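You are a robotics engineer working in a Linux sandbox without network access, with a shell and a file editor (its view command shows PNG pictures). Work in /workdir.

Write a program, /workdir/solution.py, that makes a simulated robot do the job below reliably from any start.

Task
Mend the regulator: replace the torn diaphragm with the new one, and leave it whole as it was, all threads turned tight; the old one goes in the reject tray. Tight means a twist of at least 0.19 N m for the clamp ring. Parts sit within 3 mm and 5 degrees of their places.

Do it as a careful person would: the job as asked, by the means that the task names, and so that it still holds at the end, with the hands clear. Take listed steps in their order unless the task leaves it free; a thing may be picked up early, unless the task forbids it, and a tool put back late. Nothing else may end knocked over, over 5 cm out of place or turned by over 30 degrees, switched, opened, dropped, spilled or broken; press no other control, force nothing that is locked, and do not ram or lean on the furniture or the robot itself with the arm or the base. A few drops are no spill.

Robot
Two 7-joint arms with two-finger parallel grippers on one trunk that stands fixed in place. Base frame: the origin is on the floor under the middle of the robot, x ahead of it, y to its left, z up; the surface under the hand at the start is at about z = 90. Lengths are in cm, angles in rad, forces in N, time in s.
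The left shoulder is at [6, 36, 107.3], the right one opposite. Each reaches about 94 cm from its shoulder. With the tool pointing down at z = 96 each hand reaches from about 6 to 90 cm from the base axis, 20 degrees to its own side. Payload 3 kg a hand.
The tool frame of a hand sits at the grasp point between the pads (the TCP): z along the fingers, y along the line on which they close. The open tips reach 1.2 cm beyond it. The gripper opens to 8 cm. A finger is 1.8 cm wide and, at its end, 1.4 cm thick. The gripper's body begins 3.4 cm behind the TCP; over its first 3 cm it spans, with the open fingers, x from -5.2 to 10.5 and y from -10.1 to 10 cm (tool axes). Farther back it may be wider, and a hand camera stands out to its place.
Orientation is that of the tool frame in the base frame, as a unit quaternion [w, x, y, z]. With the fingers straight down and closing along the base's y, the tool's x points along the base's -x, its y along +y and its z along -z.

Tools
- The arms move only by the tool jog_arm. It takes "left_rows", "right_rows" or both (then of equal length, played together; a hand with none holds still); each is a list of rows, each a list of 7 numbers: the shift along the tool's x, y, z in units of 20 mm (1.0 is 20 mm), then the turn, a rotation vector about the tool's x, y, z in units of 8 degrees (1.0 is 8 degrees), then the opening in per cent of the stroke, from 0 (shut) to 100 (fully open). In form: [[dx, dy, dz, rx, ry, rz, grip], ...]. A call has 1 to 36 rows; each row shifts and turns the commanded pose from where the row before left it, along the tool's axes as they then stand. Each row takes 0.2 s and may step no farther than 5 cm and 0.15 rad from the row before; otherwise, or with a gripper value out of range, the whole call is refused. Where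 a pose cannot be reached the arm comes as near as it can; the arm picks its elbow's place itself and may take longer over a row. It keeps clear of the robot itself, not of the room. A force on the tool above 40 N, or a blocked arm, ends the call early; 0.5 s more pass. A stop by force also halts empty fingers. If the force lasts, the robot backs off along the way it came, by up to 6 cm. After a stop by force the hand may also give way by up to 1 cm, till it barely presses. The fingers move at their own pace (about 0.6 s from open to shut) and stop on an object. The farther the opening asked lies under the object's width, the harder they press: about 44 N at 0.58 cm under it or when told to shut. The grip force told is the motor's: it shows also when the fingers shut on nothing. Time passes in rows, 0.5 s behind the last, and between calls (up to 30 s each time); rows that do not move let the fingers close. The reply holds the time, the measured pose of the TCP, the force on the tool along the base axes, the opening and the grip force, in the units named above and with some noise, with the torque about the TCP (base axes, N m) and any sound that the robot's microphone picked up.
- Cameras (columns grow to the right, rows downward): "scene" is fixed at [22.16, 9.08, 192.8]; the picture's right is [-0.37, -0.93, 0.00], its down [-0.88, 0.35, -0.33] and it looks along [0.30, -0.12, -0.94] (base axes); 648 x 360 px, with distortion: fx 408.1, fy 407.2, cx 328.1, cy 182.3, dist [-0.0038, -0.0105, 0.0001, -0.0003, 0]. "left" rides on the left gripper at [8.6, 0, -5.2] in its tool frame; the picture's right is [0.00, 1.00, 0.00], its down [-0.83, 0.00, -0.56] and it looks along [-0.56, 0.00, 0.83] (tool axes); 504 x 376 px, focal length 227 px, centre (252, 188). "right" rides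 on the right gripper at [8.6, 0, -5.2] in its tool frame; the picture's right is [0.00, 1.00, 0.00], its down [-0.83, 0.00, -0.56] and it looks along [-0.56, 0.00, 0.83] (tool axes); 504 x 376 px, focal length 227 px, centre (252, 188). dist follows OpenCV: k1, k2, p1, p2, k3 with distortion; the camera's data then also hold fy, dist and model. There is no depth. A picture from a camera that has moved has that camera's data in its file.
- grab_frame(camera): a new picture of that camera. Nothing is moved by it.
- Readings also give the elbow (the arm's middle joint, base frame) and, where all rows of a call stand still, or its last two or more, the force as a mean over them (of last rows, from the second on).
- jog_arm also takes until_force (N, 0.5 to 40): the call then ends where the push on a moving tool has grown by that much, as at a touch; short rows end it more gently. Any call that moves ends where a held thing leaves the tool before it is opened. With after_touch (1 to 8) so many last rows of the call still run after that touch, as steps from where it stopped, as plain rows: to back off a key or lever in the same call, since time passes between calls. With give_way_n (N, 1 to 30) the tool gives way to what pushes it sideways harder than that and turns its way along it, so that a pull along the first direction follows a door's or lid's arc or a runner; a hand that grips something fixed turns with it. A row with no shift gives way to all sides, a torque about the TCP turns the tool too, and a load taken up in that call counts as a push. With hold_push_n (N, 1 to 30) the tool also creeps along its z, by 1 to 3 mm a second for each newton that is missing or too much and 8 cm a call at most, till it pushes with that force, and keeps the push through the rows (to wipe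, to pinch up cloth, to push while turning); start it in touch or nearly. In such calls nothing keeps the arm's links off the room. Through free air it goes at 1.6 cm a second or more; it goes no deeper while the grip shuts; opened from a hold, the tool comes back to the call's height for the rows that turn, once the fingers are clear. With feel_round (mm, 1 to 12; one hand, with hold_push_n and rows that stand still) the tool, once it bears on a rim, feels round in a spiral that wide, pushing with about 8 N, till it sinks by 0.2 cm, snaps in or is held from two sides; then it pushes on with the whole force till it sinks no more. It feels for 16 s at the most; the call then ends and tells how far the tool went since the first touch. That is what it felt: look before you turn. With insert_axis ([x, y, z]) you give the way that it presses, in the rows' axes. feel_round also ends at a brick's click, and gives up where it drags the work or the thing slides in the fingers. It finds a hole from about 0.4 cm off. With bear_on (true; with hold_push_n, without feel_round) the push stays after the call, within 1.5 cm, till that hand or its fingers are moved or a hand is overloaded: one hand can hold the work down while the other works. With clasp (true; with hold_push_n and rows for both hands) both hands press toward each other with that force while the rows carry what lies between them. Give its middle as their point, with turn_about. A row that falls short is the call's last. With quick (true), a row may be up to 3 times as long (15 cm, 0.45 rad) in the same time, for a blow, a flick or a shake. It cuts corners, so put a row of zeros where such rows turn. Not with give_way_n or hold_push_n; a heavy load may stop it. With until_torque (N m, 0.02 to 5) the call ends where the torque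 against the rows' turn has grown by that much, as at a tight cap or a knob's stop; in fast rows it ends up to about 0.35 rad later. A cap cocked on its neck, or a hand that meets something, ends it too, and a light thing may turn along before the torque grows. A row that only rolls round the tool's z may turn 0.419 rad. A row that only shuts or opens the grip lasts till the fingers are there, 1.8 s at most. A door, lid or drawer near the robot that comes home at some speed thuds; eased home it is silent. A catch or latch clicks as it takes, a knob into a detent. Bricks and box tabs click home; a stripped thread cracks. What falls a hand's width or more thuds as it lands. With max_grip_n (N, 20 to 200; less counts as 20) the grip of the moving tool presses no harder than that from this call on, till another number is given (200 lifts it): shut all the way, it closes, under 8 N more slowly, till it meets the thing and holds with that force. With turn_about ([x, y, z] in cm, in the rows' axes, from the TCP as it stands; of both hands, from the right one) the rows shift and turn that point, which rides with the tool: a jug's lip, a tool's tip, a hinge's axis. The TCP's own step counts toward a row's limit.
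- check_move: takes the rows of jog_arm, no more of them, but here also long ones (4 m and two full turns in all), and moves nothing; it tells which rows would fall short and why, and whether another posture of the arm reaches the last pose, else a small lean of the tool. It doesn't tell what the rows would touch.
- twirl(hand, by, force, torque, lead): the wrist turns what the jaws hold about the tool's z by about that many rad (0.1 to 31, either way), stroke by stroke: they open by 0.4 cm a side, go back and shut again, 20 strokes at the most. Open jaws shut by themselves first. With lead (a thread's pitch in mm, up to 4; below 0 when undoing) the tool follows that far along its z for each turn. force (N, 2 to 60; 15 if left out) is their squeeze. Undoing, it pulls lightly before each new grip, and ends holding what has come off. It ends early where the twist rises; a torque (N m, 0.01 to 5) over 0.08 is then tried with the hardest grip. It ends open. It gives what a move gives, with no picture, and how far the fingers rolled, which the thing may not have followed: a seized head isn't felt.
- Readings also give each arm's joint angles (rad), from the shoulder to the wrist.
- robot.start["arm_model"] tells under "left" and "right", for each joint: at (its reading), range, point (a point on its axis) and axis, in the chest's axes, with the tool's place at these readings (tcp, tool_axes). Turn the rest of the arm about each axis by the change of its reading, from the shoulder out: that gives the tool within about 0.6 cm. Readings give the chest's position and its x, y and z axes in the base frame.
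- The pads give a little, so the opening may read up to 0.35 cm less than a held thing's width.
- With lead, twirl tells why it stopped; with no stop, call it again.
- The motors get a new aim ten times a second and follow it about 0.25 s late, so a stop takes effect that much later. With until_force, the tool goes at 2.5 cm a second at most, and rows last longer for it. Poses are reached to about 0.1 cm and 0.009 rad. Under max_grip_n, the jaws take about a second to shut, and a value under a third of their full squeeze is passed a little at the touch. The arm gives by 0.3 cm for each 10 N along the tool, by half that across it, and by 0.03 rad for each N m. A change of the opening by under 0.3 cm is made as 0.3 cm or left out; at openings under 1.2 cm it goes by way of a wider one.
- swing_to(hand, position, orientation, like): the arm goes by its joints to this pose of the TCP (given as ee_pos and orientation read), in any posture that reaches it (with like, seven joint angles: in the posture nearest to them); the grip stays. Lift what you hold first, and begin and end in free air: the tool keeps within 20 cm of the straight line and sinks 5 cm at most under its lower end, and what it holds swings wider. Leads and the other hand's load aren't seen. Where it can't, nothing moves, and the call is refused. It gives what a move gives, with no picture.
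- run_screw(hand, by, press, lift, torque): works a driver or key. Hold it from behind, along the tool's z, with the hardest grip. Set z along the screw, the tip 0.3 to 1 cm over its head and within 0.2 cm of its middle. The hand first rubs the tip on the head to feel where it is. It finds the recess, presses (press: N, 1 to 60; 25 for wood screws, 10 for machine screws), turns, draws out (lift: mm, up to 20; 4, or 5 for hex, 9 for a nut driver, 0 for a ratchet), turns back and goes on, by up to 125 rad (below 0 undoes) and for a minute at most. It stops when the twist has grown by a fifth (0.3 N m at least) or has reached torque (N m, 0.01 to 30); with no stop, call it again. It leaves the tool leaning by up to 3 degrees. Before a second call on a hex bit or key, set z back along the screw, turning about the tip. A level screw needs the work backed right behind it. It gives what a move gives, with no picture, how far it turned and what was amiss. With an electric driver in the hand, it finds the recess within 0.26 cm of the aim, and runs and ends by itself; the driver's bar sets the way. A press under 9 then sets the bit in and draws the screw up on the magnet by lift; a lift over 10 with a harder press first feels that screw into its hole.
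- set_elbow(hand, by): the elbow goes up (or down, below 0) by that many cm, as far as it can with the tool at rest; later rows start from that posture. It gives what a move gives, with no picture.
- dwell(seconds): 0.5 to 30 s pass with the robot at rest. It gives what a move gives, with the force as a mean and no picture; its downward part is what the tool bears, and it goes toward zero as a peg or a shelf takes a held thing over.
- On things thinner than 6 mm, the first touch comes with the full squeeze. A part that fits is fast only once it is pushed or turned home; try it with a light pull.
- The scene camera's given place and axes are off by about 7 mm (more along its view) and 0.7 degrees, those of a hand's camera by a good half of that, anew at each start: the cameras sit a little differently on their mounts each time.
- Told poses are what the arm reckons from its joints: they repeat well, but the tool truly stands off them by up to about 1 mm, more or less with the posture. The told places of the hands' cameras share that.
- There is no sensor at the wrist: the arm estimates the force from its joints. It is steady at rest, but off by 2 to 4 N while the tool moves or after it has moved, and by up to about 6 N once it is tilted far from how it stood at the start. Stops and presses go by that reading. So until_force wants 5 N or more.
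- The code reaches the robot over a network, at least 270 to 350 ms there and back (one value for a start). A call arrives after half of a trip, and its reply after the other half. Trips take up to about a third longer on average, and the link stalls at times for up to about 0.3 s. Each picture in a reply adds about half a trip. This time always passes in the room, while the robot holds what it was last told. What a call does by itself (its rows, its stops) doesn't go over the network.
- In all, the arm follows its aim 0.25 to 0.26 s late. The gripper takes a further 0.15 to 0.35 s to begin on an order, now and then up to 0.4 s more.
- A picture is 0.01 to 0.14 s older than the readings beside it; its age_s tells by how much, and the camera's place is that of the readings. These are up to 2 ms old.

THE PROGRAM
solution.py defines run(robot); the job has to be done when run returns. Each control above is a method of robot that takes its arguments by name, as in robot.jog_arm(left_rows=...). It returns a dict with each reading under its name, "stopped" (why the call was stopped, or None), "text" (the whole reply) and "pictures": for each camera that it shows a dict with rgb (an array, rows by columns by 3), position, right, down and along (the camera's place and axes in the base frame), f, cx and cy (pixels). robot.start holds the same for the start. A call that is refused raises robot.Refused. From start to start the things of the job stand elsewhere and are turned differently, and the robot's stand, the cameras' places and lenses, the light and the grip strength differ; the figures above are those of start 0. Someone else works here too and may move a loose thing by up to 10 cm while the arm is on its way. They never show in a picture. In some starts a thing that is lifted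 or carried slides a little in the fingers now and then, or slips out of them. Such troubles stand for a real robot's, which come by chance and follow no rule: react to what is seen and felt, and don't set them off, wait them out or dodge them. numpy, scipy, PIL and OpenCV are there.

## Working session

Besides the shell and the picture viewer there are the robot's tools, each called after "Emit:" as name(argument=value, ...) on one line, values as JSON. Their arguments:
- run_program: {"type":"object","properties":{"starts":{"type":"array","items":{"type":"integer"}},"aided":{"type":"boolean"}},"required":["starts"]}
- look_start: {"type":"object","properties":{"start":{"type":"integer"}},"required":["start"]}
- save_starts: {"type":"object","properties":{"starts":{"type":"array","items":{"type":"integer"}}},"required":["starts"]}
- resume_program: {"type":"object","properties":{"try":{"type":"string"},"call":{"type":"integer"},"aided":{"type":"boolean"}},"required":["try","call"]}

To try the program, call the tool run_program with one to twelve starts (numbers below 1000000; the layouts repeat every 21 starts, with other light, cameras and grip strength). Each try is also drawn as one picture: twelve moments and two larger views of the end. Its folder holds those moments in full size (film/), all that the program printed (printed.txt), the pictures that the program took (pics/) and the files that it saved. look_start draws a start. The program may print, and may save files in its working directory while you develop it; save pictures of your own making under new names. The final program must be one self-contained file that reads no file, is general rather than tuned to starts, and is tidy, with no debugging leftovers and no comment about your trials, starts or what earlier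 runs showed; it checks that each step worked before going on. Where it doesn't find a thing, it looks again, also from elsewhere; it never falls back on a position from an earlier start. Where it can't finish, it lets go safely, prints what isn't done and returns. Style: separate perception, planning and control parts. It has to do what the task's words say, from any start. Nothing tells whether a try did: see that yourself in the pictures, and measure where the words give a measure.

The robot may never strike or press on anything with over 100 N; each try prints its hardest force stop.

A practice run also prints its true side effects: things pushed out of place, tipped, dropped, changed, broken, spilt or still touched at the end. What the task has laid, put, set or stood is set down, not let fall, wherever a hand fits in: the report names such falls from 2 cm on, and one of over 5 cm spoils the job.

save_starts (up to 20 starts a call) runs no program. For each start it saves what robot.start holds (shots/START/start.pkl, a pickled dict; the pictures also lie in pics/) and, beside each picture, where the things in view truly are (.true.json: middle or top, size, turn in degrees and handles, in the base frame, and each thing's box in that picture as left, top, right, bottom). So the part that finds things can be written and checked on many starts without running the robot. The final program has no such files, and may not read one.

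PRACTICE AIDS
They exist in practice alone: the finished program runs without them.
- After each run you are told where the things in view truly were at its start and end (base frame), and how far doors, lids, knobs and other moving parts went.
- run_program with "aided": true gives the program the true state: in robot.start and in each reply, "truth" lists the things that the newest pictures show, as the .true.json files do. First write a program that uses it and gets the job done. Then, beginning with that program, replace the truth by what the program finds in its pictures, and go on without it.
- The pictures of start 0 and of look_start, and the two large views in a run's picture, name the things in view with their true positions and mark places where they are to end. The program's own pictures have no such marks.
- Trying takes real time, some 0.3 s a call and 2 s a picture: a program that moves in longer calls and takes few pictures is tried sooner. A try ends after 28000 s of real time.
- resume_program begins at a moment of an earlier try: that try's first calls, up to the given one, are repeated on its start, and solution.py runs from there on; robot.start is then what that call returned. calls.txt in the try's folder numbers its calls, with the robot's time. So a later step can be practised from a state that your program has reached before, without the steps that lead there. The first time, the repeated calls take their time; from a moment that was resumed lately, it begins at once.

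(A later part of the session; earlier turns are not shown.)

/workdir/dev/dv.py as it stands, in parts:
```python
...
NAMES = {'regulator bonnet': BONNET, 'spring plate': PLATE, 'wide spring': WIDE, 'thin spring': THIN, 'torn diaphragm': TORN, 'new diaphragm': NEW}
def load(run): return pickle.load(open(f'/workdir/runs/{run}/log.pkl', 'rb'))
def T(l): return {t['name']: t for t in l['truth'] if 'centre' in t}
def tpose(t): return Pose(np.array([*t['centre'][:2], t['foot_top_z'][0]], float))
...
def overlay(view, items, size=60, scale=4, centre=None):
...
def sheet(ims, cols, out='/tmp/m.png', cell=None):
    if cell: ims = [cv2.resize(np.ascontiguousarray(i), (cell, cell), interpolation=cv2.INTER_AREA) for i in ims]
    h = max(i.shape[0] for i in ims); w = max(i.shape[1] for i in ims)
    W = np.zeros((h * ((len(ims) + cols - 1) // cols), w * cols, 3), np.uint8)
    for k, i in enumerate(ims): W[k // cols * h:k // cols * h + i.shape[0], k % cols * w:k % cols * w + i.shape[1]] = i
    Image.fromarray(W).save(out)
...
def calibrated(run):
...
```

```bash
cd /workdir && cat dev/sk_rest.py
```

```text
# ---------------- planning
SHOULDER = {"left": np.array([6.0, 36.0, 107.3]), "right": np.array([6.0, -36.0, 107.3])}
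WRIST_REACH = 68.5

def outward(side, point):
    return bearing(point - SHOULDER[side])

def within_reach(side, position, rotation, limit=WRIST_REACH):
    along = rotation[:, 2]
    flange = position - 20.7 * along - SHOULDER[side]
    across = flange - along * (flange @ along)
    return np.linalg.norm(flange - 8.8 * unit(across)) <= limit

def hand_boxes(opening):
    boxes = [((-5.2, -10.4, -12.0), (5.2, 10.4, -3.4)), ((5.2, -4.5, -10.0), (10.5, 4.5, -3.6)), ((-6.0, -6.0, -30.0), (6.0, 6.0, -12.0))]
    for low, high, thick in ((-0.6, 1.2, 1.4), (-2.0, -0.6, 2.6), (-3.4, -2.0, 3.8)):
        boxes.append(((-0.9, opening / 2, low), (0.9, opening / 2 + thick, high)))
        boxes.append(((-0.9, -opening / 2 - thick, low), (0.9, -opening / 2, high)))
    return np.array(boxes)

def clearance(position, rotation, opening, points):
    boxes = hand_boxes(opening)
    local = ((points - position) @ rotation)[:, None, :]
    outside = np.maximum(boxes[:, 0] - local, local - boxes[:, 1])
    gaps = np.linalg.norm(np.maximum(outside, 0), axis=2) + np.minimum(outside.max(axis=2), 0)
    return gaps.min()

def box_points(centre, azimuth, half_x, half_y, top, step=1.5):
    xs = np.linspace(-half_x, half_x, int(2 * half_x / step) + 2)
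    ys = np.linspace(-half_y, half_y, int(2 * half_y / step) + 2)
    grid = np.array([(x, y, top) for x in xs for y in ys])
    return grid @ turn(UP, azimuth).T + at_height(centre, BENCH)

def part_points(part, pose):
    around = np.array([heading(a) for a in range(0, 360, 45)]) * part.radius
    height = 4.8 if part is WIDE else part.height
    return np.vstack([pose.point(h) + around for h in np.linspace(0, height, int(height / 2) + 2)])

def leaflet_points(centre, azimuth):
    grid = np.array([(-9.65 * (1 - s), y, 26.5 * s) for s in np.linspace(0, 1, 12) for y in np.linspace(-21, 21, 22)])
    return grid @ turn(UP, azimuth).T + at_height(centre, BENCH)

class Layout:
    def __init__(self):
        self.axis = None; self.fixed = []; self.parts = {}
    def obstacles(self, but=None, regulator=True):
        points = list(self.fixed)
        if regulator:
            points += [box_points(self.axis, 0, 5.5, 7.5, 1.6), box_points(self.axis, 0, 1.2, 6.0, 6.2), box_points(self.axis, 0, 5.2, 2.1, 7.2), box_points(self.axis, 0, 3, 3, 7.2)]
        points += [part_points(part, pose) for part, pose in self.parts.items() if part is not but and (regulator or pose.foot[2] < BENCH + 5)]
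        return np.vstack(points)

def best_azimuth(side, position, tilt, opening, points, hover):
    best = None
    ahead = outward(side, position)
    for offset in sorted(range(-100, 101, 10), key=abs):
        rotation = from_above(ahead + offset, tilt)
        if not (within_reach(side, position, rotation) and within_reach(side, position + hover * UP, rotation)): continue
        gap = min(clearance(position + h * UP, rotation, opening, points) for h in (0, hover / 2, hover))
        score = min(gap, 2.5) - abs(offset) / 200
        if best is None or score > best[0]: best = (score, gap, rotation)
    return best

def choose_spot(layout, part, tilt, sides=('right',)):
    points = layout.obstacles(but=part)
    low = points[points[:, 2] < BENCH + 9]
    spots = []
    for dx in np.arange(-9, 4, 2.0):
        for dy in np.arange(-46, 20, 2.0):
            spot = at_height(layout.axis + [dx, dy, 0], BENCH)
            room = np.linalg.norm((low - spot)[:, :2], axis=1).min() - part.radius
            far = abs(np.hypot(dx, dy) - (38 if part is BONNET else 0))
            if room >= 2.5: spots.append((min(room, 5) - 0.08 * far, spot))
    best = None
    for score, spot in sorted(spots, key=lambda s: -s[0]):
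        if best is not None and score + 5 <= best[0]: break
        plans = [best_azimuth(side, spot + part.grip * UP, tilt if side == 'right' else 0, part.width + 2, points, part.hover - part.grip) for side in sides]
        if any(plan is None for plan in plans): continue
        new = layout.parts[NEW].point(NEW.grip)
        after = best_azimuth('right', new, tilt, 2.75, np.vstack([layout.obstacles(but=NEW), part_points(part, Pose(spot))]), 5.5)[0]
        before = best_azimuth('right', new, tilt, 2.75, layout.obstacles(but=NEW), 5.5)[0]
        score += 2 * min(plan[0] for plan in plans) + 2 * (after - before)
        if best is None or score > best[0]: best = (score, spot, plans[0][2])
    return best

# ---------------- control
class Arm:
    def __init__(self, robot, side):
        self.robot, self.side, self.reply = robot, side, robot.start
        self.opening = 8.0
        self.aim = (self.position, self.rotation)
    def _reading(self, name): return np.array(self.reply[f"{self.side}_{name}"], float)
    @property
    def position(self): return self._reading("ee_pos")
    @property
    def rotation(self): return Rotation.from_quat(np.roll(self._reading("orientation"), -1)).as_matrix()
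    @property
    def force(self): return self._reading("force")
    @property
    def torque(self): return self._reading("ft_torque")
    @property
    def width(self): return float(self._reading("gripper_width"))
    def follow(self, poses, **options):
        for first in range(0, len(poses), 36):
            rows = []
            position, rotation = self.aim
            for goal, facing in poses[first:first + 36]:
                shift = np.round(rotation.T @ (goal - position), 2)
                twist = np.round(Rotation.from_matrix(rotation.T @ facing).as_rotvec(), 4)
                rows.append([float(v) for v in (*shift / 2.0, *np.degrees(twist) / 8.0, self.opening / 0.08)])
                position, rotation = position + rotation @ shift, rotation @ Rotation.from_rotvec(twist).as_matrix()
            self.reply = self.robot.jog_arm(**{f"{self.side}_rows": rows}, **options)
            self.aim = (position, rotation)
            if self.reply["stopped"]:
                self.aim = (self.position, self.rotation)
                return self.reply["stopped"]
        return None
    def move(self, goal, facing=None, step=3.0, **options):
        position, rotation = self.aim
        twist = np.zeros(3) if facing is None else Rotation.from_matrix(rotation.T @ facing).as_rotvec()
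        count = int(max(1, np.ceil(np.linalg.norm(goal - position) / step), np.ceil(np.linalg.norm(twist) / 0.13)))
        poses = [(position + (goal - position) * s, rotation @ Rotation.from_rotvec(twist * s).as_matrix()) for s in np.arange(1, count + 1) / count]
        stop = self.follow(poses, **options)
        if stop and 'until_force' not in options: print('STOP', self.side, stop[:90], self.position, self.width)
        if not stop and np.linalg.norm(self.position - goal) > 0.5: print('SHORT', self.side, goal, self.position)
        return stop
    def jaws(self, opening, **options):
        self.opening = min(opening, 8.0)
        self.follow([self.aim], **options)
    def swing(self, goal, facing, like):
        quaternion = np.roll(Rotation.from_matrix(facing).as_quat(), 1)
        self.reply = self.robot.swing_to(hand=self.side, position=[float(v) for v in goal], orientation=[float(v) for v in quaternion], like=like)
        self.aim = (goal, facing)
    def look(self, tag):
        rep = self.robot.grab_frame(camera=self.side)
        LOG.append(dict(tag=tag, side=self.side, pic=rep['pictures'][self.side], p=self.position, R=self.rotation, w=self.width, truth=rep.get('truth'), t=self.reply['time']))
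        return {t['name']: t for t in rep['truth'] if 'centre' in t}

import pickle
LOG = []
np.set_printoptions(precision=2, suppress=True, linewidth=200)
def tpose(t): return Pose(np.array([*t['centre'][:2], t['foot_top_z'][0]]))
def tstr(T, *names): return ' | '.join('%s %s z%s t%s' % (n[:6], T[n]['centre'][:2], T[n]['foot_top_z'][0], T[n]['tilt']) for n in names if n in T)
REST = {'left': np.array([42., 40, 125]), 'right': np.array([42., -45, 125])}
SIDE_POSTURE = [0.44, 0.4, 0.41, 1.96, -1.57, 1.06, -0.94]
TOP_POSTURE = [0.134, -0.312, 0.115, 1.737, 0.035, 1.717, 0.248]

class Job:
    def __init__(s, robot):
        s.robot = robot; s.L = Arm(robot, 'left'); s.R = Arm(robot, 'right'); s.lay = Layout()
    def rest(s, a):
        a.move(at_height(a.aim[0], max(a.aim[0][2], 112)))
        a.move(REST[a.side], from_above(0))
    def survey(s):
        s.rest(s.L)
        T = {}
        for i, p in enumerate(([52, -20, 124], [56, -2, 124])):
            s.R.move(np.array(p, float), from_above(0)); T.update(s.R.look('survey%d' % i))
        lay = s.lay
        lay.axis = at_height(T['regulator bonnet']['centre'], BENCH)
        lay.fixed = [leaflet_points(T['leaflet']['centre'], T['leaflet']['yaw'] + 90), box_points(T['reject tray']['centre'], 0, 5.5, 7, 3)]
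        lay.parts[NEW] = tpose(T[NEW.name]); lay.parts[BONNET] = tpose(T[BONNET.name])
        top = at_height(lay.axis, 110.3)
        s.tilt = next(t for t in (0, 5, 10, 15, 20) if within_reach('right', top, from_above(outward('right', top), t)))
        s.seatR = best_azimuth('right', at_height(top, 99.65), s.tilt, 5, lay.obstacles(regulator=False), 10.6)
        print('axis', lay.axis, 'tilt', s.tilt, 'gap', s.seatR[1], 'new', lay.parts[NEW].foot); s.seatR = s.seatR[2]
    def calibrate(s):
        a = s.R; knob = at_height(s.lay.axis, 106.1); out = outward('right', knob)
        for az, off in ((0, (0, 0, 10)), (-75, (0, 0, 4)), (-35, (-3, 0, 6)), (0, (0, 0, 4)), (35, (2, 3, 6)), (75, (0, 0, 4)), (20, (0, -5, 8))):
            p = knob + turn(UP, out + az) @ np.array(off, float)
            R = next(r for r in (turn(heading(out - 90), t) @ from_above(out + az) for t in range(0, 50, 5)) if within_reach('right', p, r))
            a.move(p, R); a.look('cal')
        s.rest(a)
    def at(s, az, z, back=0.0):
        R = from_side(az, 25)
        return at_height(s.lay.axis, z) - R[:, 2] * 0.34 - heading(az) * back, R
    def enter(s, z):
        a = s.L; c = at_height(s.lay.axis, z)
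        a.move(c + [-15, 18, 26], from_above(0))
        a.swing(c + [-8, -3, 15], from_side(20, 25), SIDE_POSTURE)
        for az, dz, back in ((20, 8, 8.5), (50, 3, 7), (15, 3, 5), (-20, 3, 7), (15, 0.5, 8)):
            a.move(*s.at(az, z + dz, back)); a.look('side')
        a.jaws(7.4)
        a.move(*s.at(15, z), step=1.5)
        s.az = 15
    def leave(s):
        a = s.L; c = at_height(s.lay.axis, 99)
        a.jaws(7.6)
        s.arc(20, a.aim[0][2] - 0.14)
        a.move(*s.at(20, 99.6, 8), step=1.5); a.look('side')
        a.move(c + [-10, -4, 17])
        a.swing(c + [-15, 25, 26], from_above(0), TOP_POSTURE)
    def arc(s, to, z, **options):
        n = int(np.ceil(abs(to - s.az) / 6)) or 1
        stop = s.L.follow([s.at(az, z) for az in np.linspace(s.az, to, n + 1)[1:]], **options)
        s.az = bearing(s.L.aim[1][:, 2])
        return stop
    def undo(s):
        a = s.L; s.enter(98.8); total = 0
        for k in range(20):
            z = 98.8 + 0.15 * total / 360
            s.arc(-20, z); a.jaws(0, max_grip_n=25); e0 = (a.position - a.aim[0]) @ a.rotation[:, 1]
            stop = s.arc(50, z + 0.03); total += 70; e1 = (a.position - a.aim[0]) @ a.rotation[:, 1]
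            lag = None
            if stop or np.linalg.norm(a.position - a.aim[0]) > 0.4: print('undo trouble', stop, a.position, a.aim[0])
            if k >= 14:
                z0 = a.position[2]; F0 = a.force[2]
                a.follow([s.at(50, z + d) for d in (0.25, 0.5, 0.5, 0.5)]); lag = a.aim[0][2] - a.position[2]
                print(' undo', k, 'ey %.2f %.2f' % (e0, e1), 'lag %.2f rise %.2f' % (lag, a.position[2] - z0), 'dF %.1f F %.1f' % (a.force[2] - F0, a.force[2]), tstr(a.look('x'), 'clamp ring', BONNET.name)); LOG.pop()
                free = a.force[2] > -5
                a.follow([s.at(50, z + d) for d in (0.25, 0.0)])
            a.jaws(7.4)
            if k >= 14 and free: break
        s.leave(); s.rest(a)
    def tighten(s):
        a = s.L; s.enter(99.25); total = 0
        for k in range(20):
            z = 99.25 - 0.15 * total / 360
            s.arc(50, z); a.jaws(0, max_grip_n=25)
            stop = s.arc(-20, z - 0.08, until_torque=0.3); total += 50 - s.az
            if stop:
                T0 = a.torque[2]; tq = []
                for i in range(5):
                    if s.az < -24: break
                    s.arc(s.az - 4, z - 0.05); tq.append(a.torque[2])
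                print(' tight', k, round(total), stop[:50], T0, tq, tstr(a.look('x'), 'clamp ring', BONNET.name)); LOG.pop()
            a.jaws(7.4)
            if stop and len(tq) >= 3 and np.median(tq) > 0.25: break
        s.leave()
    def travel(s, a, p, R, z):
        z = max(z, p[2])
        stop = a.move(at_height(a.aim[0], max(z, a.aim[0][2])), step=2) or a.move(at_height(p, z), R) or (a.move(p, R) if z > p[2] + 0.01 else None)
        return stop
    def safe(s, foot_below_tcp):
        return max(pose.foot[2] + (4.8 if part is WIDE else part.height) for part, pose in list(s.lay.parts.items()) + [(NEW, Pose(UP * 96.5))] if part is not s.held) + 1.2 + foot_below_tcp
    held = None
    def pick(s, a, part, R):
        pose = s.lay.parts[part]
        a.opening = min(8, part.width + 3.0)
        for i in range(3):
            s.travel(a, pose.foot + part.hover * UP, R, s.safe(1.2) if i == 0 else 0)
            T = a.look('hover ' + part.name); new = tpose(T[part.name]); moved = np.linalg.norm(new.foot - pose.foot)
            pose = s.lay.parts[part] = new
            if moved < 0.5: break
            print('MOVED', part.name, moved, new.foot)
            if new.foot[2] < 95: R = best_azimuth(a.side, pose.point(part.grip), s.tilt if a is s.R else 0, part.width + 2, s.lay.obstacles(but=part), part.hover - part.grip)[2]
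        a.jaws(part.width + 2.0)
        a.move(pose.point(part.grip), R, step=1.2)
        a.jaws(0, max_grip_n=200)
        T = a.look('grip ' + part.name)
        s.held = part; s.hold = pose.to_tool(a.position, a.rotation); s.hold.foot[1] = 0
        print('pick', part.name, 'w', a.width, 'e', a.position - a.aim[0], 'F', a.force, tstr(T, part.name))
        if abs(a.width - part.width) > 0.3: raise Unfinished('width')
        if a.move(a.aim[0] + 3 * UP, step=0.7): s.lost(a)
        return R
    def lost(s, a):
        a.look('lost'); a.move(a.aim[0] + [-4, 0, 8]); T = a.look('lost')
        raise Unfinished('LOST ' + tstr(T, s.held.name, PLATE.name))
    def put(s, a, part, foot, R):
        goal = foot - R @ s.hold.foot
        over = 2.0 if foot[2] < 95 else {BONNET: 6.1, WIDE: 4.2}.get(part, 2.2)
        if s.travel(a, goal + over * UP, R, s.safe(part.grip + 0.2)): s.lost(a)
        T = a.look('held ' + part.name)
        if part.name not in T: s.lost(a)
        now = tpose(T[part.name]).to_tool(a.position, a.rotation)
        if np.linalg.norm(now.foot - s.hold.foot) > 0.2 or T[part.name]['tilt'] > 2:
            print('SLID', part.name, now.foot - s.hold.foot, 'w', a.width, tstr(T, part.name, PLATE.name)); s.hold = now; goal = foot - R @ s.hold.foot
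        def miss(): return at_height(s.hold.to_base(a.position, a.rotation).foot - foot, 0)
        m0 = miss(); goal = goal - m0
        stop = a.move(goal - 0.15 * UP, R, step=0.3, until_force=9)
        left = s.hold.to_base(a.position, a.rotation).foot - foot
        print('put', part.name, 'miss0', m0[:2], 'left', left, 'F', a.force, (stop or '')[:60])
        a.look('down ' + part.name)
        a.jaws(part.width + 2.0); s.held = None
        a.move(foot + part.hover * UP, step=1.5)
        T = a.look('placed ' + part.name)
        print('   ->', tstr(T, part.name, *([PLATE.name, THIN.name] if part is WIDE else ['clamp ring'] if part is BONNET else [])))
        s.lay.parts[part] = tpose(T[part.name]) if part.name in T else Pose(foot)
    def do(s):
        s.survey(); s.calibrate(); s.undo()
        lay, a = s.lay, s.R
        for part in (WIDE, THIN, TORN): lay.parts[part] = Pose(lay.axis + part.seat * UP)
        a.move(at_height(lay.axis, 116) - 8 * heading(outward('right', lay.axis)), s.seatR)
        facing = {}
        for part in (BONNET, WIDE, THIN, TORN):
            _, spot, facing[part] = choose_spot(lay, part, s.tilt, ('right', 'left') if part is TORN else ('right',))
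            print('spot', part.name, spot - lay.axis, 'az', round(bearing(-facing[part][:, 0])))
            s.pick(a, part, s.seatR); s.put(a, part, spot, facing[part])
        s.travel(a, lay.axis + (7.6 + 7.5) * UP, s.seatR, 105); a.look('empty')
        for part in (NEW, THIN, WIDE, BONNET):
            plan = best_azimuth('right', lay.parts[part].point(part.grip), s.tilt, part.width + 2, lay.obstacles(but=part), part.hover - part.grip)
            print('gap %.1f az %.0f' % (plan[1], bearing(-plan[2][:, 0])), end=' ')
            s.pick(a, part, facing[part] if part is BONNET else plan[2]); s.put(a, part, lay.axis + part.seat * UP, s.seatR)
        a.move(a.aim[0] + [-8, -4, 4]); s.rest(a)
        s.tighten()
        a = s.L; T = a.look('tray')
        plan = best_azimuth('left', lay.parts[TORN].point(2.05), 0, 2.75, lay.obstacles(but=TORN), 5.5)
        s.pick(a, TORN, plan[2])
        tray = at_height(T['reject tray']['centre'], 90.4)
        s.travel(a, tray + [0, 0, 13], from_above(0), 0); T = a.look('tray2'); tray = at_height(T['reject tray']['centre'], 90.4)
        s.safe = lambda x: 0
        s.put(a, TORN, tray, from_above(0))
        s.rest(a)

def run(robot):
    job = Job(robot)
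    try: job.do()
    except Unfinished as e: print('UNFINISHED', e)
    finally: pickle.dump(LOG, open('log.pkl', 'wb'))
```

```bash
cd /workdir && cat dev/t3.py dev/t4.py dev/t6.py dev/t7.py dev/e14.py; ls runs; ls shots/0 shots/0/pics 2>/dev/null; cat runs/021_start1/printed.txt | head -70
```

```text
from dv import *
from scipy.spatial.transform import Rotation
# told camera place in the tool frame
P = []
for i in range(21):
    s = pickle.load(open(f'/workdir/shots/{i}/start.pkl', 'rb'))
    for side in ('left', 'right'):
        R = Rotation.from_quat(np.roll(s[side + '_orientation'], -1)).as_matrix(); pic = s['pictures'][side]
        P.append(np.r_[R.T @ (pic['position'] - np.array(s[side + '_ee_pos'])), R.T @ pic['along'], pic['f'], pic['cx'], pic['cy']])
np.set_printoptions(precision=4)
print(np.mean(P, 0), np.std(P, 0))
np.set_printoptions(precision=2)
D = {}
for run in RUNS:
    for l in load(run):
        v = View(l['pic'], l['w'], 1, np.zeros(6))
        D.setdefault(l['tag'].split()[0], []).append(np.r_[l['R'].T @ (v.told_place - l['p']), np.degrees(Rotation.from_matrix(l['R'].T @ v.tool_rotation).as_rotvec())])
for k, d in D.items(): print(k, np.mean(d, 0), np.std(d, 0), np.abs(d - np.mean(d, 0)).max(0))
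# knob shape
for run in RUNS:
    L = load(run); cast = cast_of(L[0]['pic'])
    views = [View(l['pic'], l['w'], cast, np.zeros(6)) for l in L if l['tag'] == 'cal']
    foot = tpose(T(L[0])['regulator bonnet']).foot
    def arrange(v):
        for view in views:
            view.remount(v[2:8]); yield view, BONNET, Pose(foot + [v[0], v[1], 0])
    v, sup = fit_outlines(arrange, [1, 1, .4, .4, 1, .5, .5, .5], (25, 12, 6, 3, 2, 1.5))
    # residual by height of the outline point, in cm
    out = []
    for view, part, pose in arrange(v):
        body, pts, px, n = outlines(view, part, pose)[0]
        off, st = find_edges(view.contrast('orange'), px, n, 2)
        d = np.linalg.norm(pose.foot + pts - view.place, axis=1) / view.focal
        out.append([np.median((off * d)[m]) for m in ((pts[:, 2] > 8.29) & (np.abs(n[:, 1]) > .8), (pts[:, 2] < 6.71) & (np.abs(n[:, 1]) > .8), n[:, 0] > .9, n[:, 0] < -.9)])
    print(run, v, np.round(np.mean(out, 0) * 10, 2), np.round(np.std(out, 0) * 10, 2))
from dv import *
from scipy.optimize import least_squares
from dataclasses import replace
for run in RUNS[:4]:
    for side in ('left', 'right'):
        d = [l['R'].T @ (l['pic']['position'] - l['p']) for l in load(run) if l['side'] == side and l['tag'].split()[0] in ('grip', 'down', 'placed', 'hover')]
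        s = pickle.load(open(f'/workdir/shots/{run.split("start")[1]}/start.pkl', 'rb'))
        if d: print(run, side, np.mean(d, 0), np.std(d, 0), np.diag([-1, 1, -1]) @ (s['pictures'][side]['position'] - np.array(s[side + '_ee_pos'])))
def hull_dist(view, body, pose, px):
    h = cv2.convexHull(view.project(pose.foot + surface(body)).astype(np.float32))[:, 0].astype(float)
    e = np.roll(h, -1, 0) - h; n = e[:, ::-1] * [1, -1] / np.linalg.norm(e, axis=1)[:, None]
    return (px @ n.T - np.sum(h * n, 1)).max(1)
res = []
for run in RUNS:
  L = load(run); cast = cast_of(L[0]['pic'])
  for tag in ('cal', 'side'):
    ls = [l for l in L if l['tag'] == tag]
    if tag == 'side': ls = ls[1:5]
    views = [View(l['pic'], l['w'], cast if tag == 'cal' else cast_of(ls[0]['pic']), np.zeros(6)) for l in ls]
    foot = tpose(T(L[0])['regulator bonnet']).foot
    def arrange(v):
        for view in views:
            view.remount(v[2:8]); yield view, BONNET, Pose(foot + [v[0], v[1], 0])
    v, sup = fit_outlines(arrange, [1, 1, .4, .4, 1, .5, .5, .5], (25, 12, 6, 3, 2, 1.5))
    E = []
    for view, part, pose in arrange(v):
        body, pts, px, n = outlines(view, part, pose)[0]
        off, st = find_edges(view.contrast('orange'), px, n, 2.5); E.append(px + off[:, None] * n)
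    def f(x):
        body = Body('orange', ((x[8], x[9]), (x[10], 8.3)))
        return np.concatenate([hull_dist(view, body, pose, e) for (view, _, pose), e in zip(arrange(x), E)] + [x[5:8] / 0.5])
    r = least_squares(f, np.r_[v, 1.62, 6.65, 1.62], loss='soft_l1', f_scale=0.5, diff_step=None, x_scale=0.1, jac=lambda x: np.column_stack([(f(x + 0.01 * e) - f(x - 0.01 * e)) / 0.02 for e in np.eye(11)]))
    print(run, tag, r.x, 'rms %.2f' % np.std(r.fun)); res.append(r.x[8:])
print(np.round(np.mean(res[::2], 0), 3), np.round(np.mean(res[1::2], 0), 3))
from dv import *
from scipy.optimize import least_squares
from dataclasses import replace
def hull_dist(view, body, pose, px):
    h = cv2.convexHull(view.project(pose.foot + surface(body)).astype(np.float32))[:, 0].astype(float)
    e = np.roll(h, -1, 0) - h; n = e[:, ::-1] * [1, -1] / np.linalg.norm(e, axis=1)[:, None]
    return (px @ n.T - np.sum(h * n, 1)).max(1)
obs = {n: [] for n in NAMES}
for run in RUNS:
    for l in calibrated(run):
        w = l['tag'].split(' ', 1)
        if l['side'] != 'right' or w[0] not in ('hover', 'placed', 'grip', 'down') or w[1] not in T(l): continue
        for name in [w[1]] + (['spring plate'] if w[1] == 'wide spring' else []):
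            t = tpose(T(l)[name]); t.foot[:2] += l['axis_err']
            if name == 'thin spring' and t.foot[2] > 95: t.foot[2] = 98.25
            if 'diaph' in name and t.foot[2] > 95: continue
            obs[name].append((l['view'], t))
shapes = {
 'spring plate': (lambda x: (Body('brass', ((.42, 1.4), (.42, 1.9), (.32, 2.0))), Body('brass', ((x[0], x[1]), (x[0], x[2] - .1), (x[0] - .1, x[2])))), [1.38, .62, 1.4]),
 'thin spring': (lambda x: (Body('red', ((x[0] - .08, x[1]), (x[0], x[1] + .08), (x[0], x[2] - .08), (x[0] - .08, x[2]))),), [.76, -.05, 3.15]),
 'wide spring': (lambda x: (Body('brass', ((1.4, 3.45), (1.4, 4.2))), Body('blue', ((x[0] - .12, x[1]), (x[0], x[1] + .12), (x[0], 3.3), (x[0] - .12, 3.4)))), [1.35, 0]),
 'new diaphragm': (lambda x: (Body('brass', ((x[2], .65), (x[2], x[3] - .1), (x[2] - .1, x[3]))), Body('brass', ((x[4], x[5]), (x[4], x[6]))), Body('black', ((x[0], 0), (x[0], x[1])))), [2.2, .2, .4, 1.9, .9, .4, .65]),
 'torn diaphragm': (lambda x: (STEM, COLLAR, Body('brown', ((x[0], 0), (x[0], x[1])))), [2.2, .2]),
}
for name, (mk, x) in shapes.items():
    x = np.array(x, float)
    for it in range(3):
        part = replace(NAMES[name], bodies=mk(x)); M = []
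        for view, pose in obs[name]:
            for body, pts, px, n in outlines(view, part, pose):
                off, st = find_edges(view.contrast(body.colour), px, n, 3 if it == 0 else 2); ok = st > 0.05
                if ok.any() and not (name == 'wide spring' and body.colour == 'brass'): M.append((view, part.bodies.index(body), pose, (px + off[:, None] * n)[ok]))
        def f(x):
            b = mk(x); return np.concatenate([hull_dist(v, b[i], p, e) for v, i, p, e in M])
        r = least_squares(f, x, loss='cauchy', f_scale=0.7, max_nfev=8, jac=lambda x: np.column_stack([(f(x + 0.01 * e) - f(x - 0.01 * e)) / 0.02 for e in np.eye(len(x))])); x = r.x
    print(name, np.round(x, 3), 'mad %.2f' % np.median(np.abs(r.fun)), len(obs[name]))
from dv import *
D = {}
def add(k, view, poly, minus=(), erode=2):
    m = np.zeros(view.rgb.shape[:2], np.uint8); cv2.fillConvexPoly(m, cv2.convexHull(poly.astype(np.int32)), 1)
    m = cv2.erode(m, np.ones((2 * erode + 1,) * 2, np.uint8))
    for q in minus: cv2.fillConvexPoly(m, cv2.convexHull(q.astype(np.int32)), 0)
    px = view.rgb[m > 0]
    if len(px): D.setdefault(k, []).append(px[np.random.choice(len(px), 200)])
for run in RUNS:
    L = calibrated(run); ax = tpose(T(L[0])['regulator bonnet']).foot
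    for l in L:
        w = l['tag'].split(' ', 1); view = l['view']
        if w[0] in ('hover', 'placed', 'held') and w[1] in T(l):
            for name in [w[1]] + (['spring plate'] if w[1] == 'wide spring' and w[0] != 'held' else []):
                part = NAMES[name]; t = tpose(T(l)[name]); body = part.bodies[-1]
                P = lambda b: view.project(t.foot + surface(b))
                minus = [P(Body('', ((1.5, .3), (1.5, .5), (.5, 2))))] if 'diaph' in name else [P(Body('', ((1.5, 3.4), (1.5, 4.3))))] if part is WIDE else []
                if 'diaph' in name and w[0] == 'held': continue
                add(name + ('/seat' if 'diaph' in name and t.foot[2] > 95 else ''), view, P(body), minus)
                if 'diaph' in name: add('collar', view, P(COLLAR), erode=1)
                if t.foot[2] < 90.1: add('bench', view, view.project(t.foot + surface(Body('', ((4.5, 0),)))), [P(Body('', ((3.2, 0), (part.radius + .4, part.height + 2))))])
        if w[0] in ('survey0', 'survey1', 'empty'):
            add('base', view, view.project(ax + np.array([[-5, -5, -6.6], [-3.5, -5, -6.6], [-3.5, -3, -6.6], [-5, -3, -6.6]])), erode=0)
        if w[0] in ('survey1', 'tray2') and 'reject tray' in T(l):
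            c = at_height(T(l)['reject tray']['centre'], 90.4); add('tray', view, view.project(c + np.array([[-4, -5, 0], [-4, 5, 0], [4, 5, 0], [4, -5, 0]])))
for k, d in D.items():
    d = np.vstack(d); hsv = cv2.cvtColor(d[None].astype(np.float32), cv2.COLOR_RGB2HSV)[0]
    h = (hsv[:, 0] + 60) % 360 - 60
    q = [3, 15, 50, 85, 97]
    print('%-20s' % k, 'H', np.percentile(h, q).round(), 'S', np.percentile(hsv[:, 1], q), 'V', np.percentile(hsv[:, 2], q))

def run(robot):
    s = Job(robot); a = s.L
    s.lay.axis = np.array([60., -3, 90]); s.az = 50; a.opening = 7.4; a.aim = s.at(50, 99.25)
    f = open('out.txt', 'w')
    total = 0
    for k in range(-1, 18):
        z = 99.25 - 0.15 * total / 360
        s.arc(50, z)
        if k >= 0: a.jaws(0, max_grip_n=25)
        tq = [a.torque[2]]; FF = []
        for az in (35, 20, 0, -20):
            s.arc(az, z - (0.08 if k % 2 == 0 else 0)); tq.append(a.torque[2]); FF.append(a.rotation.T @ a.force)
        if k >= 0: total += 70
        T = a.look('x'); LOG.pop()
        print(k, total, np.array(tq), 'gf', a.reply['left_grip_force'], 'F', np.round(np.mean(FF, axis=0), 1), 'lag %.1f' % (bearing(a.rotation[:, 2]) + 20), 'yaw', T['clamp ring']['yaw'], T['clamp ring']['foot_top_z'][0], file=f, flush=True)
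        a.jaws(7.4)
003_start12
004_start0
005_start0
006_start0
007_start0
008_start0
009_start0
010_start0
011_start0
012_start0
013_start0
014_start0
015_start0
016_start0
017_start0
018_start0
019_start1
019_start2
020_start1
020_start2
021_start1
021_start10
021_start11
021_start13
021_start14
021_start17
021_start18
021_start2
021_start3
021_start5
021_start7
021_start8
022_start10
shots/0:
pics
start.pkl

shots/0/pics:
000_left.json
000_left.png
000_left.true.json
000_right.json
000_right.png
000_right.true.json
000_scene.json
000_scene.png
000_scene.true.json
axis [60. -3. 90.] tilt 0 gap 4.628638989656484 new [ 50.6 -19.1  90. ]
 undo 14 ey 0.02 0.01 lag 0.43 rise 0.00 dF -15.2 F -15.2 clamp  [60.0, -3.0] z98.1 t0 | regula [60.0, -3.0] z97.8 t0
 undo 15 ey 0.02 -0.03 lag -0.02 rise 0.43 dF -0.5 F 0.8 clamp  [60.0, -3.0] z98.6 t0 | regula [60.0, -3.0] z97.8 t0
spot regulator bonnet [ -1. -38.   0.] az -5
pick regulator bonnet w 3.72 e [-0.05 -0.01 -0.02] F [ 0.3  1.  -1. ] regula [60.0, -3.0] z97.8 t0
put regulator bonnet miss0 [-0.07 -0.  ] left [ 0.04  0.03 -0.03] F [0.3 0.6 1.9] 
   -> regula [59.1, -41.0] z90.0 t0 | clamp  [59.1, -41.0] z90.0 t0
spot wide spring [ -1. -20.   0.] az -6
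pick wide spring w 2.7 e [-0.04  0.04 -0.02] F [ 0.5 -0.2  0.2] wide s [60.0, -3.0] z98.0 t0
put wide spring miss0 [-0.01 -0.  ] left [-0.    0.03  0.03] F [-2.4 -0.9  2.9] 
   -> wide s [59.0, -23.0] z90.0 t0 | spring [59.0, -23.0] z92.8 t0
spot thin spring [-9. 12.  0.] az -55
pick thin spring w 1.5 e [-0.07  0.01  0.  ] F [-0.4 -0.9  0.5] thin s [60.0, -3.0] z98.2 t0
put thin spring miss0 [-0.08  0.08] left [-0.03 -0.04 -0.06] F [-0.8  0.   1.9] 
   -> thin s [51.0, 8.9] z90.0 t0
spot torn diaphragm [ 3. 16.  0.] az 31
pick torn diaphragm w 0.76 e [-0.03 -0.03  0.02] F [-0.6 -0.9  0.7] torn d [60.0, -3.0] z97.6 t0
SLID torn diaphragm [-0.02 -0.14  0.16] w 0.76 torn d [63.0, 12.9] z91.9 t0
put torn diaphragm miss0 [ 0.  -0.1] left [-0.06  0.11 -0.17] F [-1.1 -0.7 -0.4] 
   -> torn d [62.9, 13.2] z90.0 t0
gap 2.5 az -39 pick new diaphragm w 0.78 e [-0.02  0.04  0.01] F [-0.8  0.6  0.6] new di [50.6, -19.1] z90.0 t0
put new diaphragm miss0 [-0.02 -0.01] left [ 0.02  0.03 -0.03] F [-0.8 -0.6  4.2] 
   -> new di [60.0, -3.1] z97.6 t0
gap 2.2 az -55 pick thin spring w 1.56 e [-0.05  0.05 -0.03] F [-0.8  0.6  0.3] thin s [51.0, 8.9] z90.0 t0
put thin spring miss0 [-0.05  0.  ] left [-0.    0.04 -0.04] F [-2.2 -0.4  3.7] 
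   -> thin s [59.9, -3.1] z98.3 t0
gap 3.1 az -6 pick wide spring w 2.7 e [-0.05  0.06 -0.01] F [-0.2  0.   0.2] wide s [59.0, -23.0] z90.0 t0
put wide spring miss0 [-0.04 -0.01] left [ 0.03  0.03 -0.02] F [ 0.6 -1.2  2.5] 
   -> wide s [60.0, -3.0] z98.0 t0 | spring [60.1, -3.1] z100.8 t0 | thin s [60.0, -3.1] z98.2 t1
gap 2.5 az -5 pick regulator bonnet w 3.72 e [-0.04 -0.01  0.  ] F [-0.4 -1.4  0. ] regula [59.1, -41.1] z90.0 t0
put regulator bonnet miss0 [-0.07  0.02] left [ 0.02 -0.01  0.06] F [-2.2 -2.6  5. ] 
   -> regula [60.0, -3.1] z97.8 t0 | clamp  [60.0, -3.0] z98.1 t0
 tight 15 1085 stopped in row 8 (left hand): the torque grew by t 0.11 [np.float64(0.7), np.float64(0.41), np.float64(0.88), np.float64(0.82), np.float64(0.51)] clamp  [60.0, -3.0] z97.7 t0 | regula [60.0, -3.1] z97.8 t0
pick torn diaphragm w 0.78 e [-0.04  0.02 -0.01] F [-0.5 -1.9 -0.6] torn d [62.9, 13.2] z90.0 t0
put torn diaphragm miss0 [ 0.01 -0.05] left [ 0.04  0.03 -0.01] F [-1.8 -1.4  3. ] 
   -> torn d [53.1, 22.0] z90.4 t0
```

```bash
cd /workdir && cat > /tmp/v1.py <<'EOF'
import sys; sys.path.insert(0,'/workdir/dev')
from dv import *
ims=[]
for run in ['021_start1','021_start7','021_start10']:
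    L=load(run)
    for l in L:
        if l['tag'].startswith('survey'): ims.append(l['pic']['rgb'])
sheet(ims,2)
print([l['tag'] for l in load('021_start1')])
EOF
python /tmp/v1.py
```

```text
['survey0', 'survey1', 'cal', 'cal', 'cal', 'cal', 'cal', 'cal', 'cal', 'side', 'side', 'side', 'side', 'side', 'side', 'hover regulator bonnet', 'grip regulator bonnet', 'held regulator bonnet', 'down regulator bonnet', 'placed regulator bonnet', 'hover wide spring', 'grip wide spring', 'held wide spring', 'down wide spring', 'placed wide spring', 'hover thin spring', 'grip thin spring', 'held thin spring', 'down thin spring', 'placed thin spring', 'hover torn diaphragm', 'grip torn diaphragm', 'held torn diaphragm', 'down torn diaphragm', 'placed torn diaphragm', 'empty', 'hover new diaphragm', 'grip new diaphragm', 'held new diaphragm', 'down new diaphragm', 'placed new diaphragm', 'hover thin spring', 'grip thin spring', 'held thin spring', 'down thin spring', 'placed thin spring', 'hover wide spring', 'grip wide spring', 'held wide spring', 'down wide spring', 'placed wide spring', 'hover regulator bonnet', 'grip regulator bonnet', 'held regulator bonnet', 'down regulator bonnet', 'placed regulator bonnet', 'side', 'side', 'side', 'side', 'side', 'side', 'tray', 'hover torn diaphragm', 'grip torn diaphragm', 'tray2', 'held torn diaphragm', 'down torn diaphragm', 'placed torn diaphragm']
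```

View /tmp/m.png

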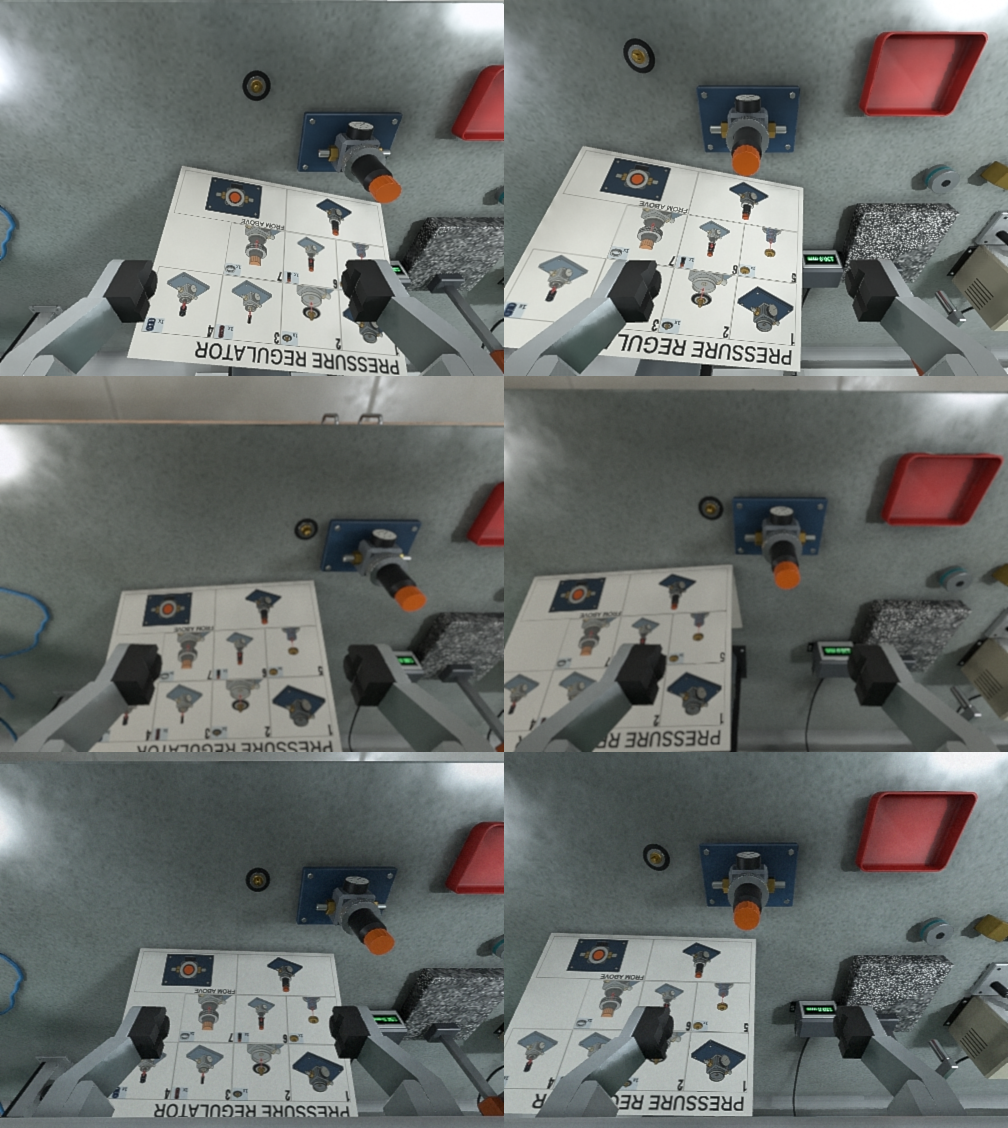

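View /workdir/start0/pics/000_scene.png

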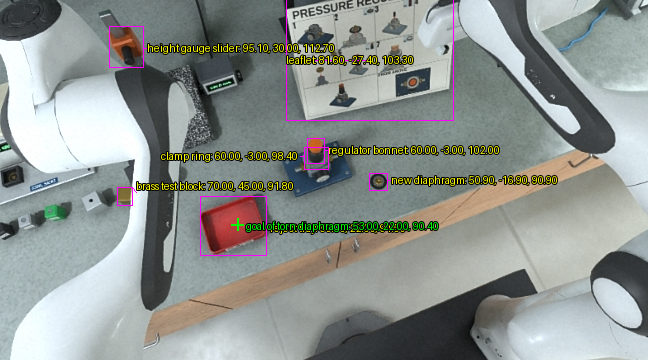

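```bash
cd /workdir && cat > /tmp/v1.py <<'EOF'
import sys; sys.path.insert(0,'/workdir/dev')
from dv import *
L=calibrated('021_start2'); ims=[]
for l in L:
    w=l['tag'].split(' ',1)
    if w[0] in('hover','held') and l['side']=='right' and w[1] in T(l):
        p=NAMES[w[1]]; ims.append(overlay(l['view'],[(p,tpose(T(l)[w[1]]))],size=75,scale=2))
sheet(ims,4,cell=240)
EOF
python /tmp/v1.py; cat runs/022_start10/out.txt | cut -c1-110
```

```text
-1 0 [0.29 0.44 0.43 0.25 0.28] gf 0.1 F [-0.6  1.5  1.1] lag 0.3 yaw -43.0 98.1
0 70 [0.34 0.46 0.57 0.36 0.32] gf 25.0 F [3.5 4.6 3.2] lag -0.1 yaw -113.0 98.1
1 140 [0.36 0.54 0.51 0.41 0.21] gf 24.6 F [0.8 5.1 3.8] lag 0.2 yaw 177.0 98.1
2 210 [0.35 0.31 0.37 0.5  0.25] gf 25.4 F [2.4 3.1 2.3] lag -0.0 yaw 106.0 98.0
3 280 [0.44 0.26 0.39 0.41 0.25] gf 26.2 F [0.7 3.7 3.3] lag 0.1 yaw 36.0 98.0
4 350 [0.16 0.48 0.5  0.17 0.28] gf 25.5 F [3.5 4.4 2. ] lag 0.3 yaw -34.0 98.0
5 420 [0.45 0.49 0.57 0.36 0.28] gf 24.1 F [2.1 5.7 2.4] lag 0.5 yaw -104.0 98.0
6 490 [0.32 0.17 0.68 0.29 0.38] gf 25.3 F [3.3 3.8 1.5] lag 0.2 yaw -174.0 97.9
7 560 [0.3  0.62 0.61 0.38 0.14] gf 25.4 F [1.7 5.9 4.1] lag 0.3 yaw 116.0 97.9
8 630 [0.19 0.6  0.3  0.17 0.14] gf 25.0 F [3.4 3.7 3.4] lag 0.4 yaw 46.0 97.9
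9 700 [0.34 0.57 0.5  0.4  0.11] gf 25.5 F [1.9 5.4 4.2] lag 0.2 yaw -24.0 97.8
10 770 [0.25 0.42 0.49 0.4  0.19] gf 25.0 F [3.8 4.  1.5] lag 0.3 yaw -94.0 97.8
11 840 [0.11 0.33 0.59 0.47 0.36] gf 25.4 F [2.6 5.1 2.6] lag 0.4 yaw -164.0 97.8
12 910 [0.23 0.34 0.24 0.43 0.09] gf 26.0 F [2.8 5.  2.7] lag 0.2 yaw 125.0 97.7
13 980 [0.01 0.38 0.47 0.26 0.18] gf 25.1 F [0.8 5.  2.1] lag 0.3 yaw 55.0 97.7
14 1050 [0.37 0.22 0.44 0.28 0.58] gf 24.8 F [3.8 4.8 1.7] lag 0.5 yaw -15.0 97.7
15 1120 [0.04 0.69 1.04 0.44 0.49] gf 25.9 F [1.  5.6 1.8] lag 0.9 yaw -44.0 97.7
16 1190 [0.38 0.96 0.93 0.7  0.65] gf 25.5 F [1.  4.9 1.9] lag 1.2 yaw -44.0 97.7
17 1260 [0.29 0.89 1.06 0.61 0.37] gf 24.7 F [0.3 5.1 3.1] lag 1.0 yaw -44.0 97.7
```

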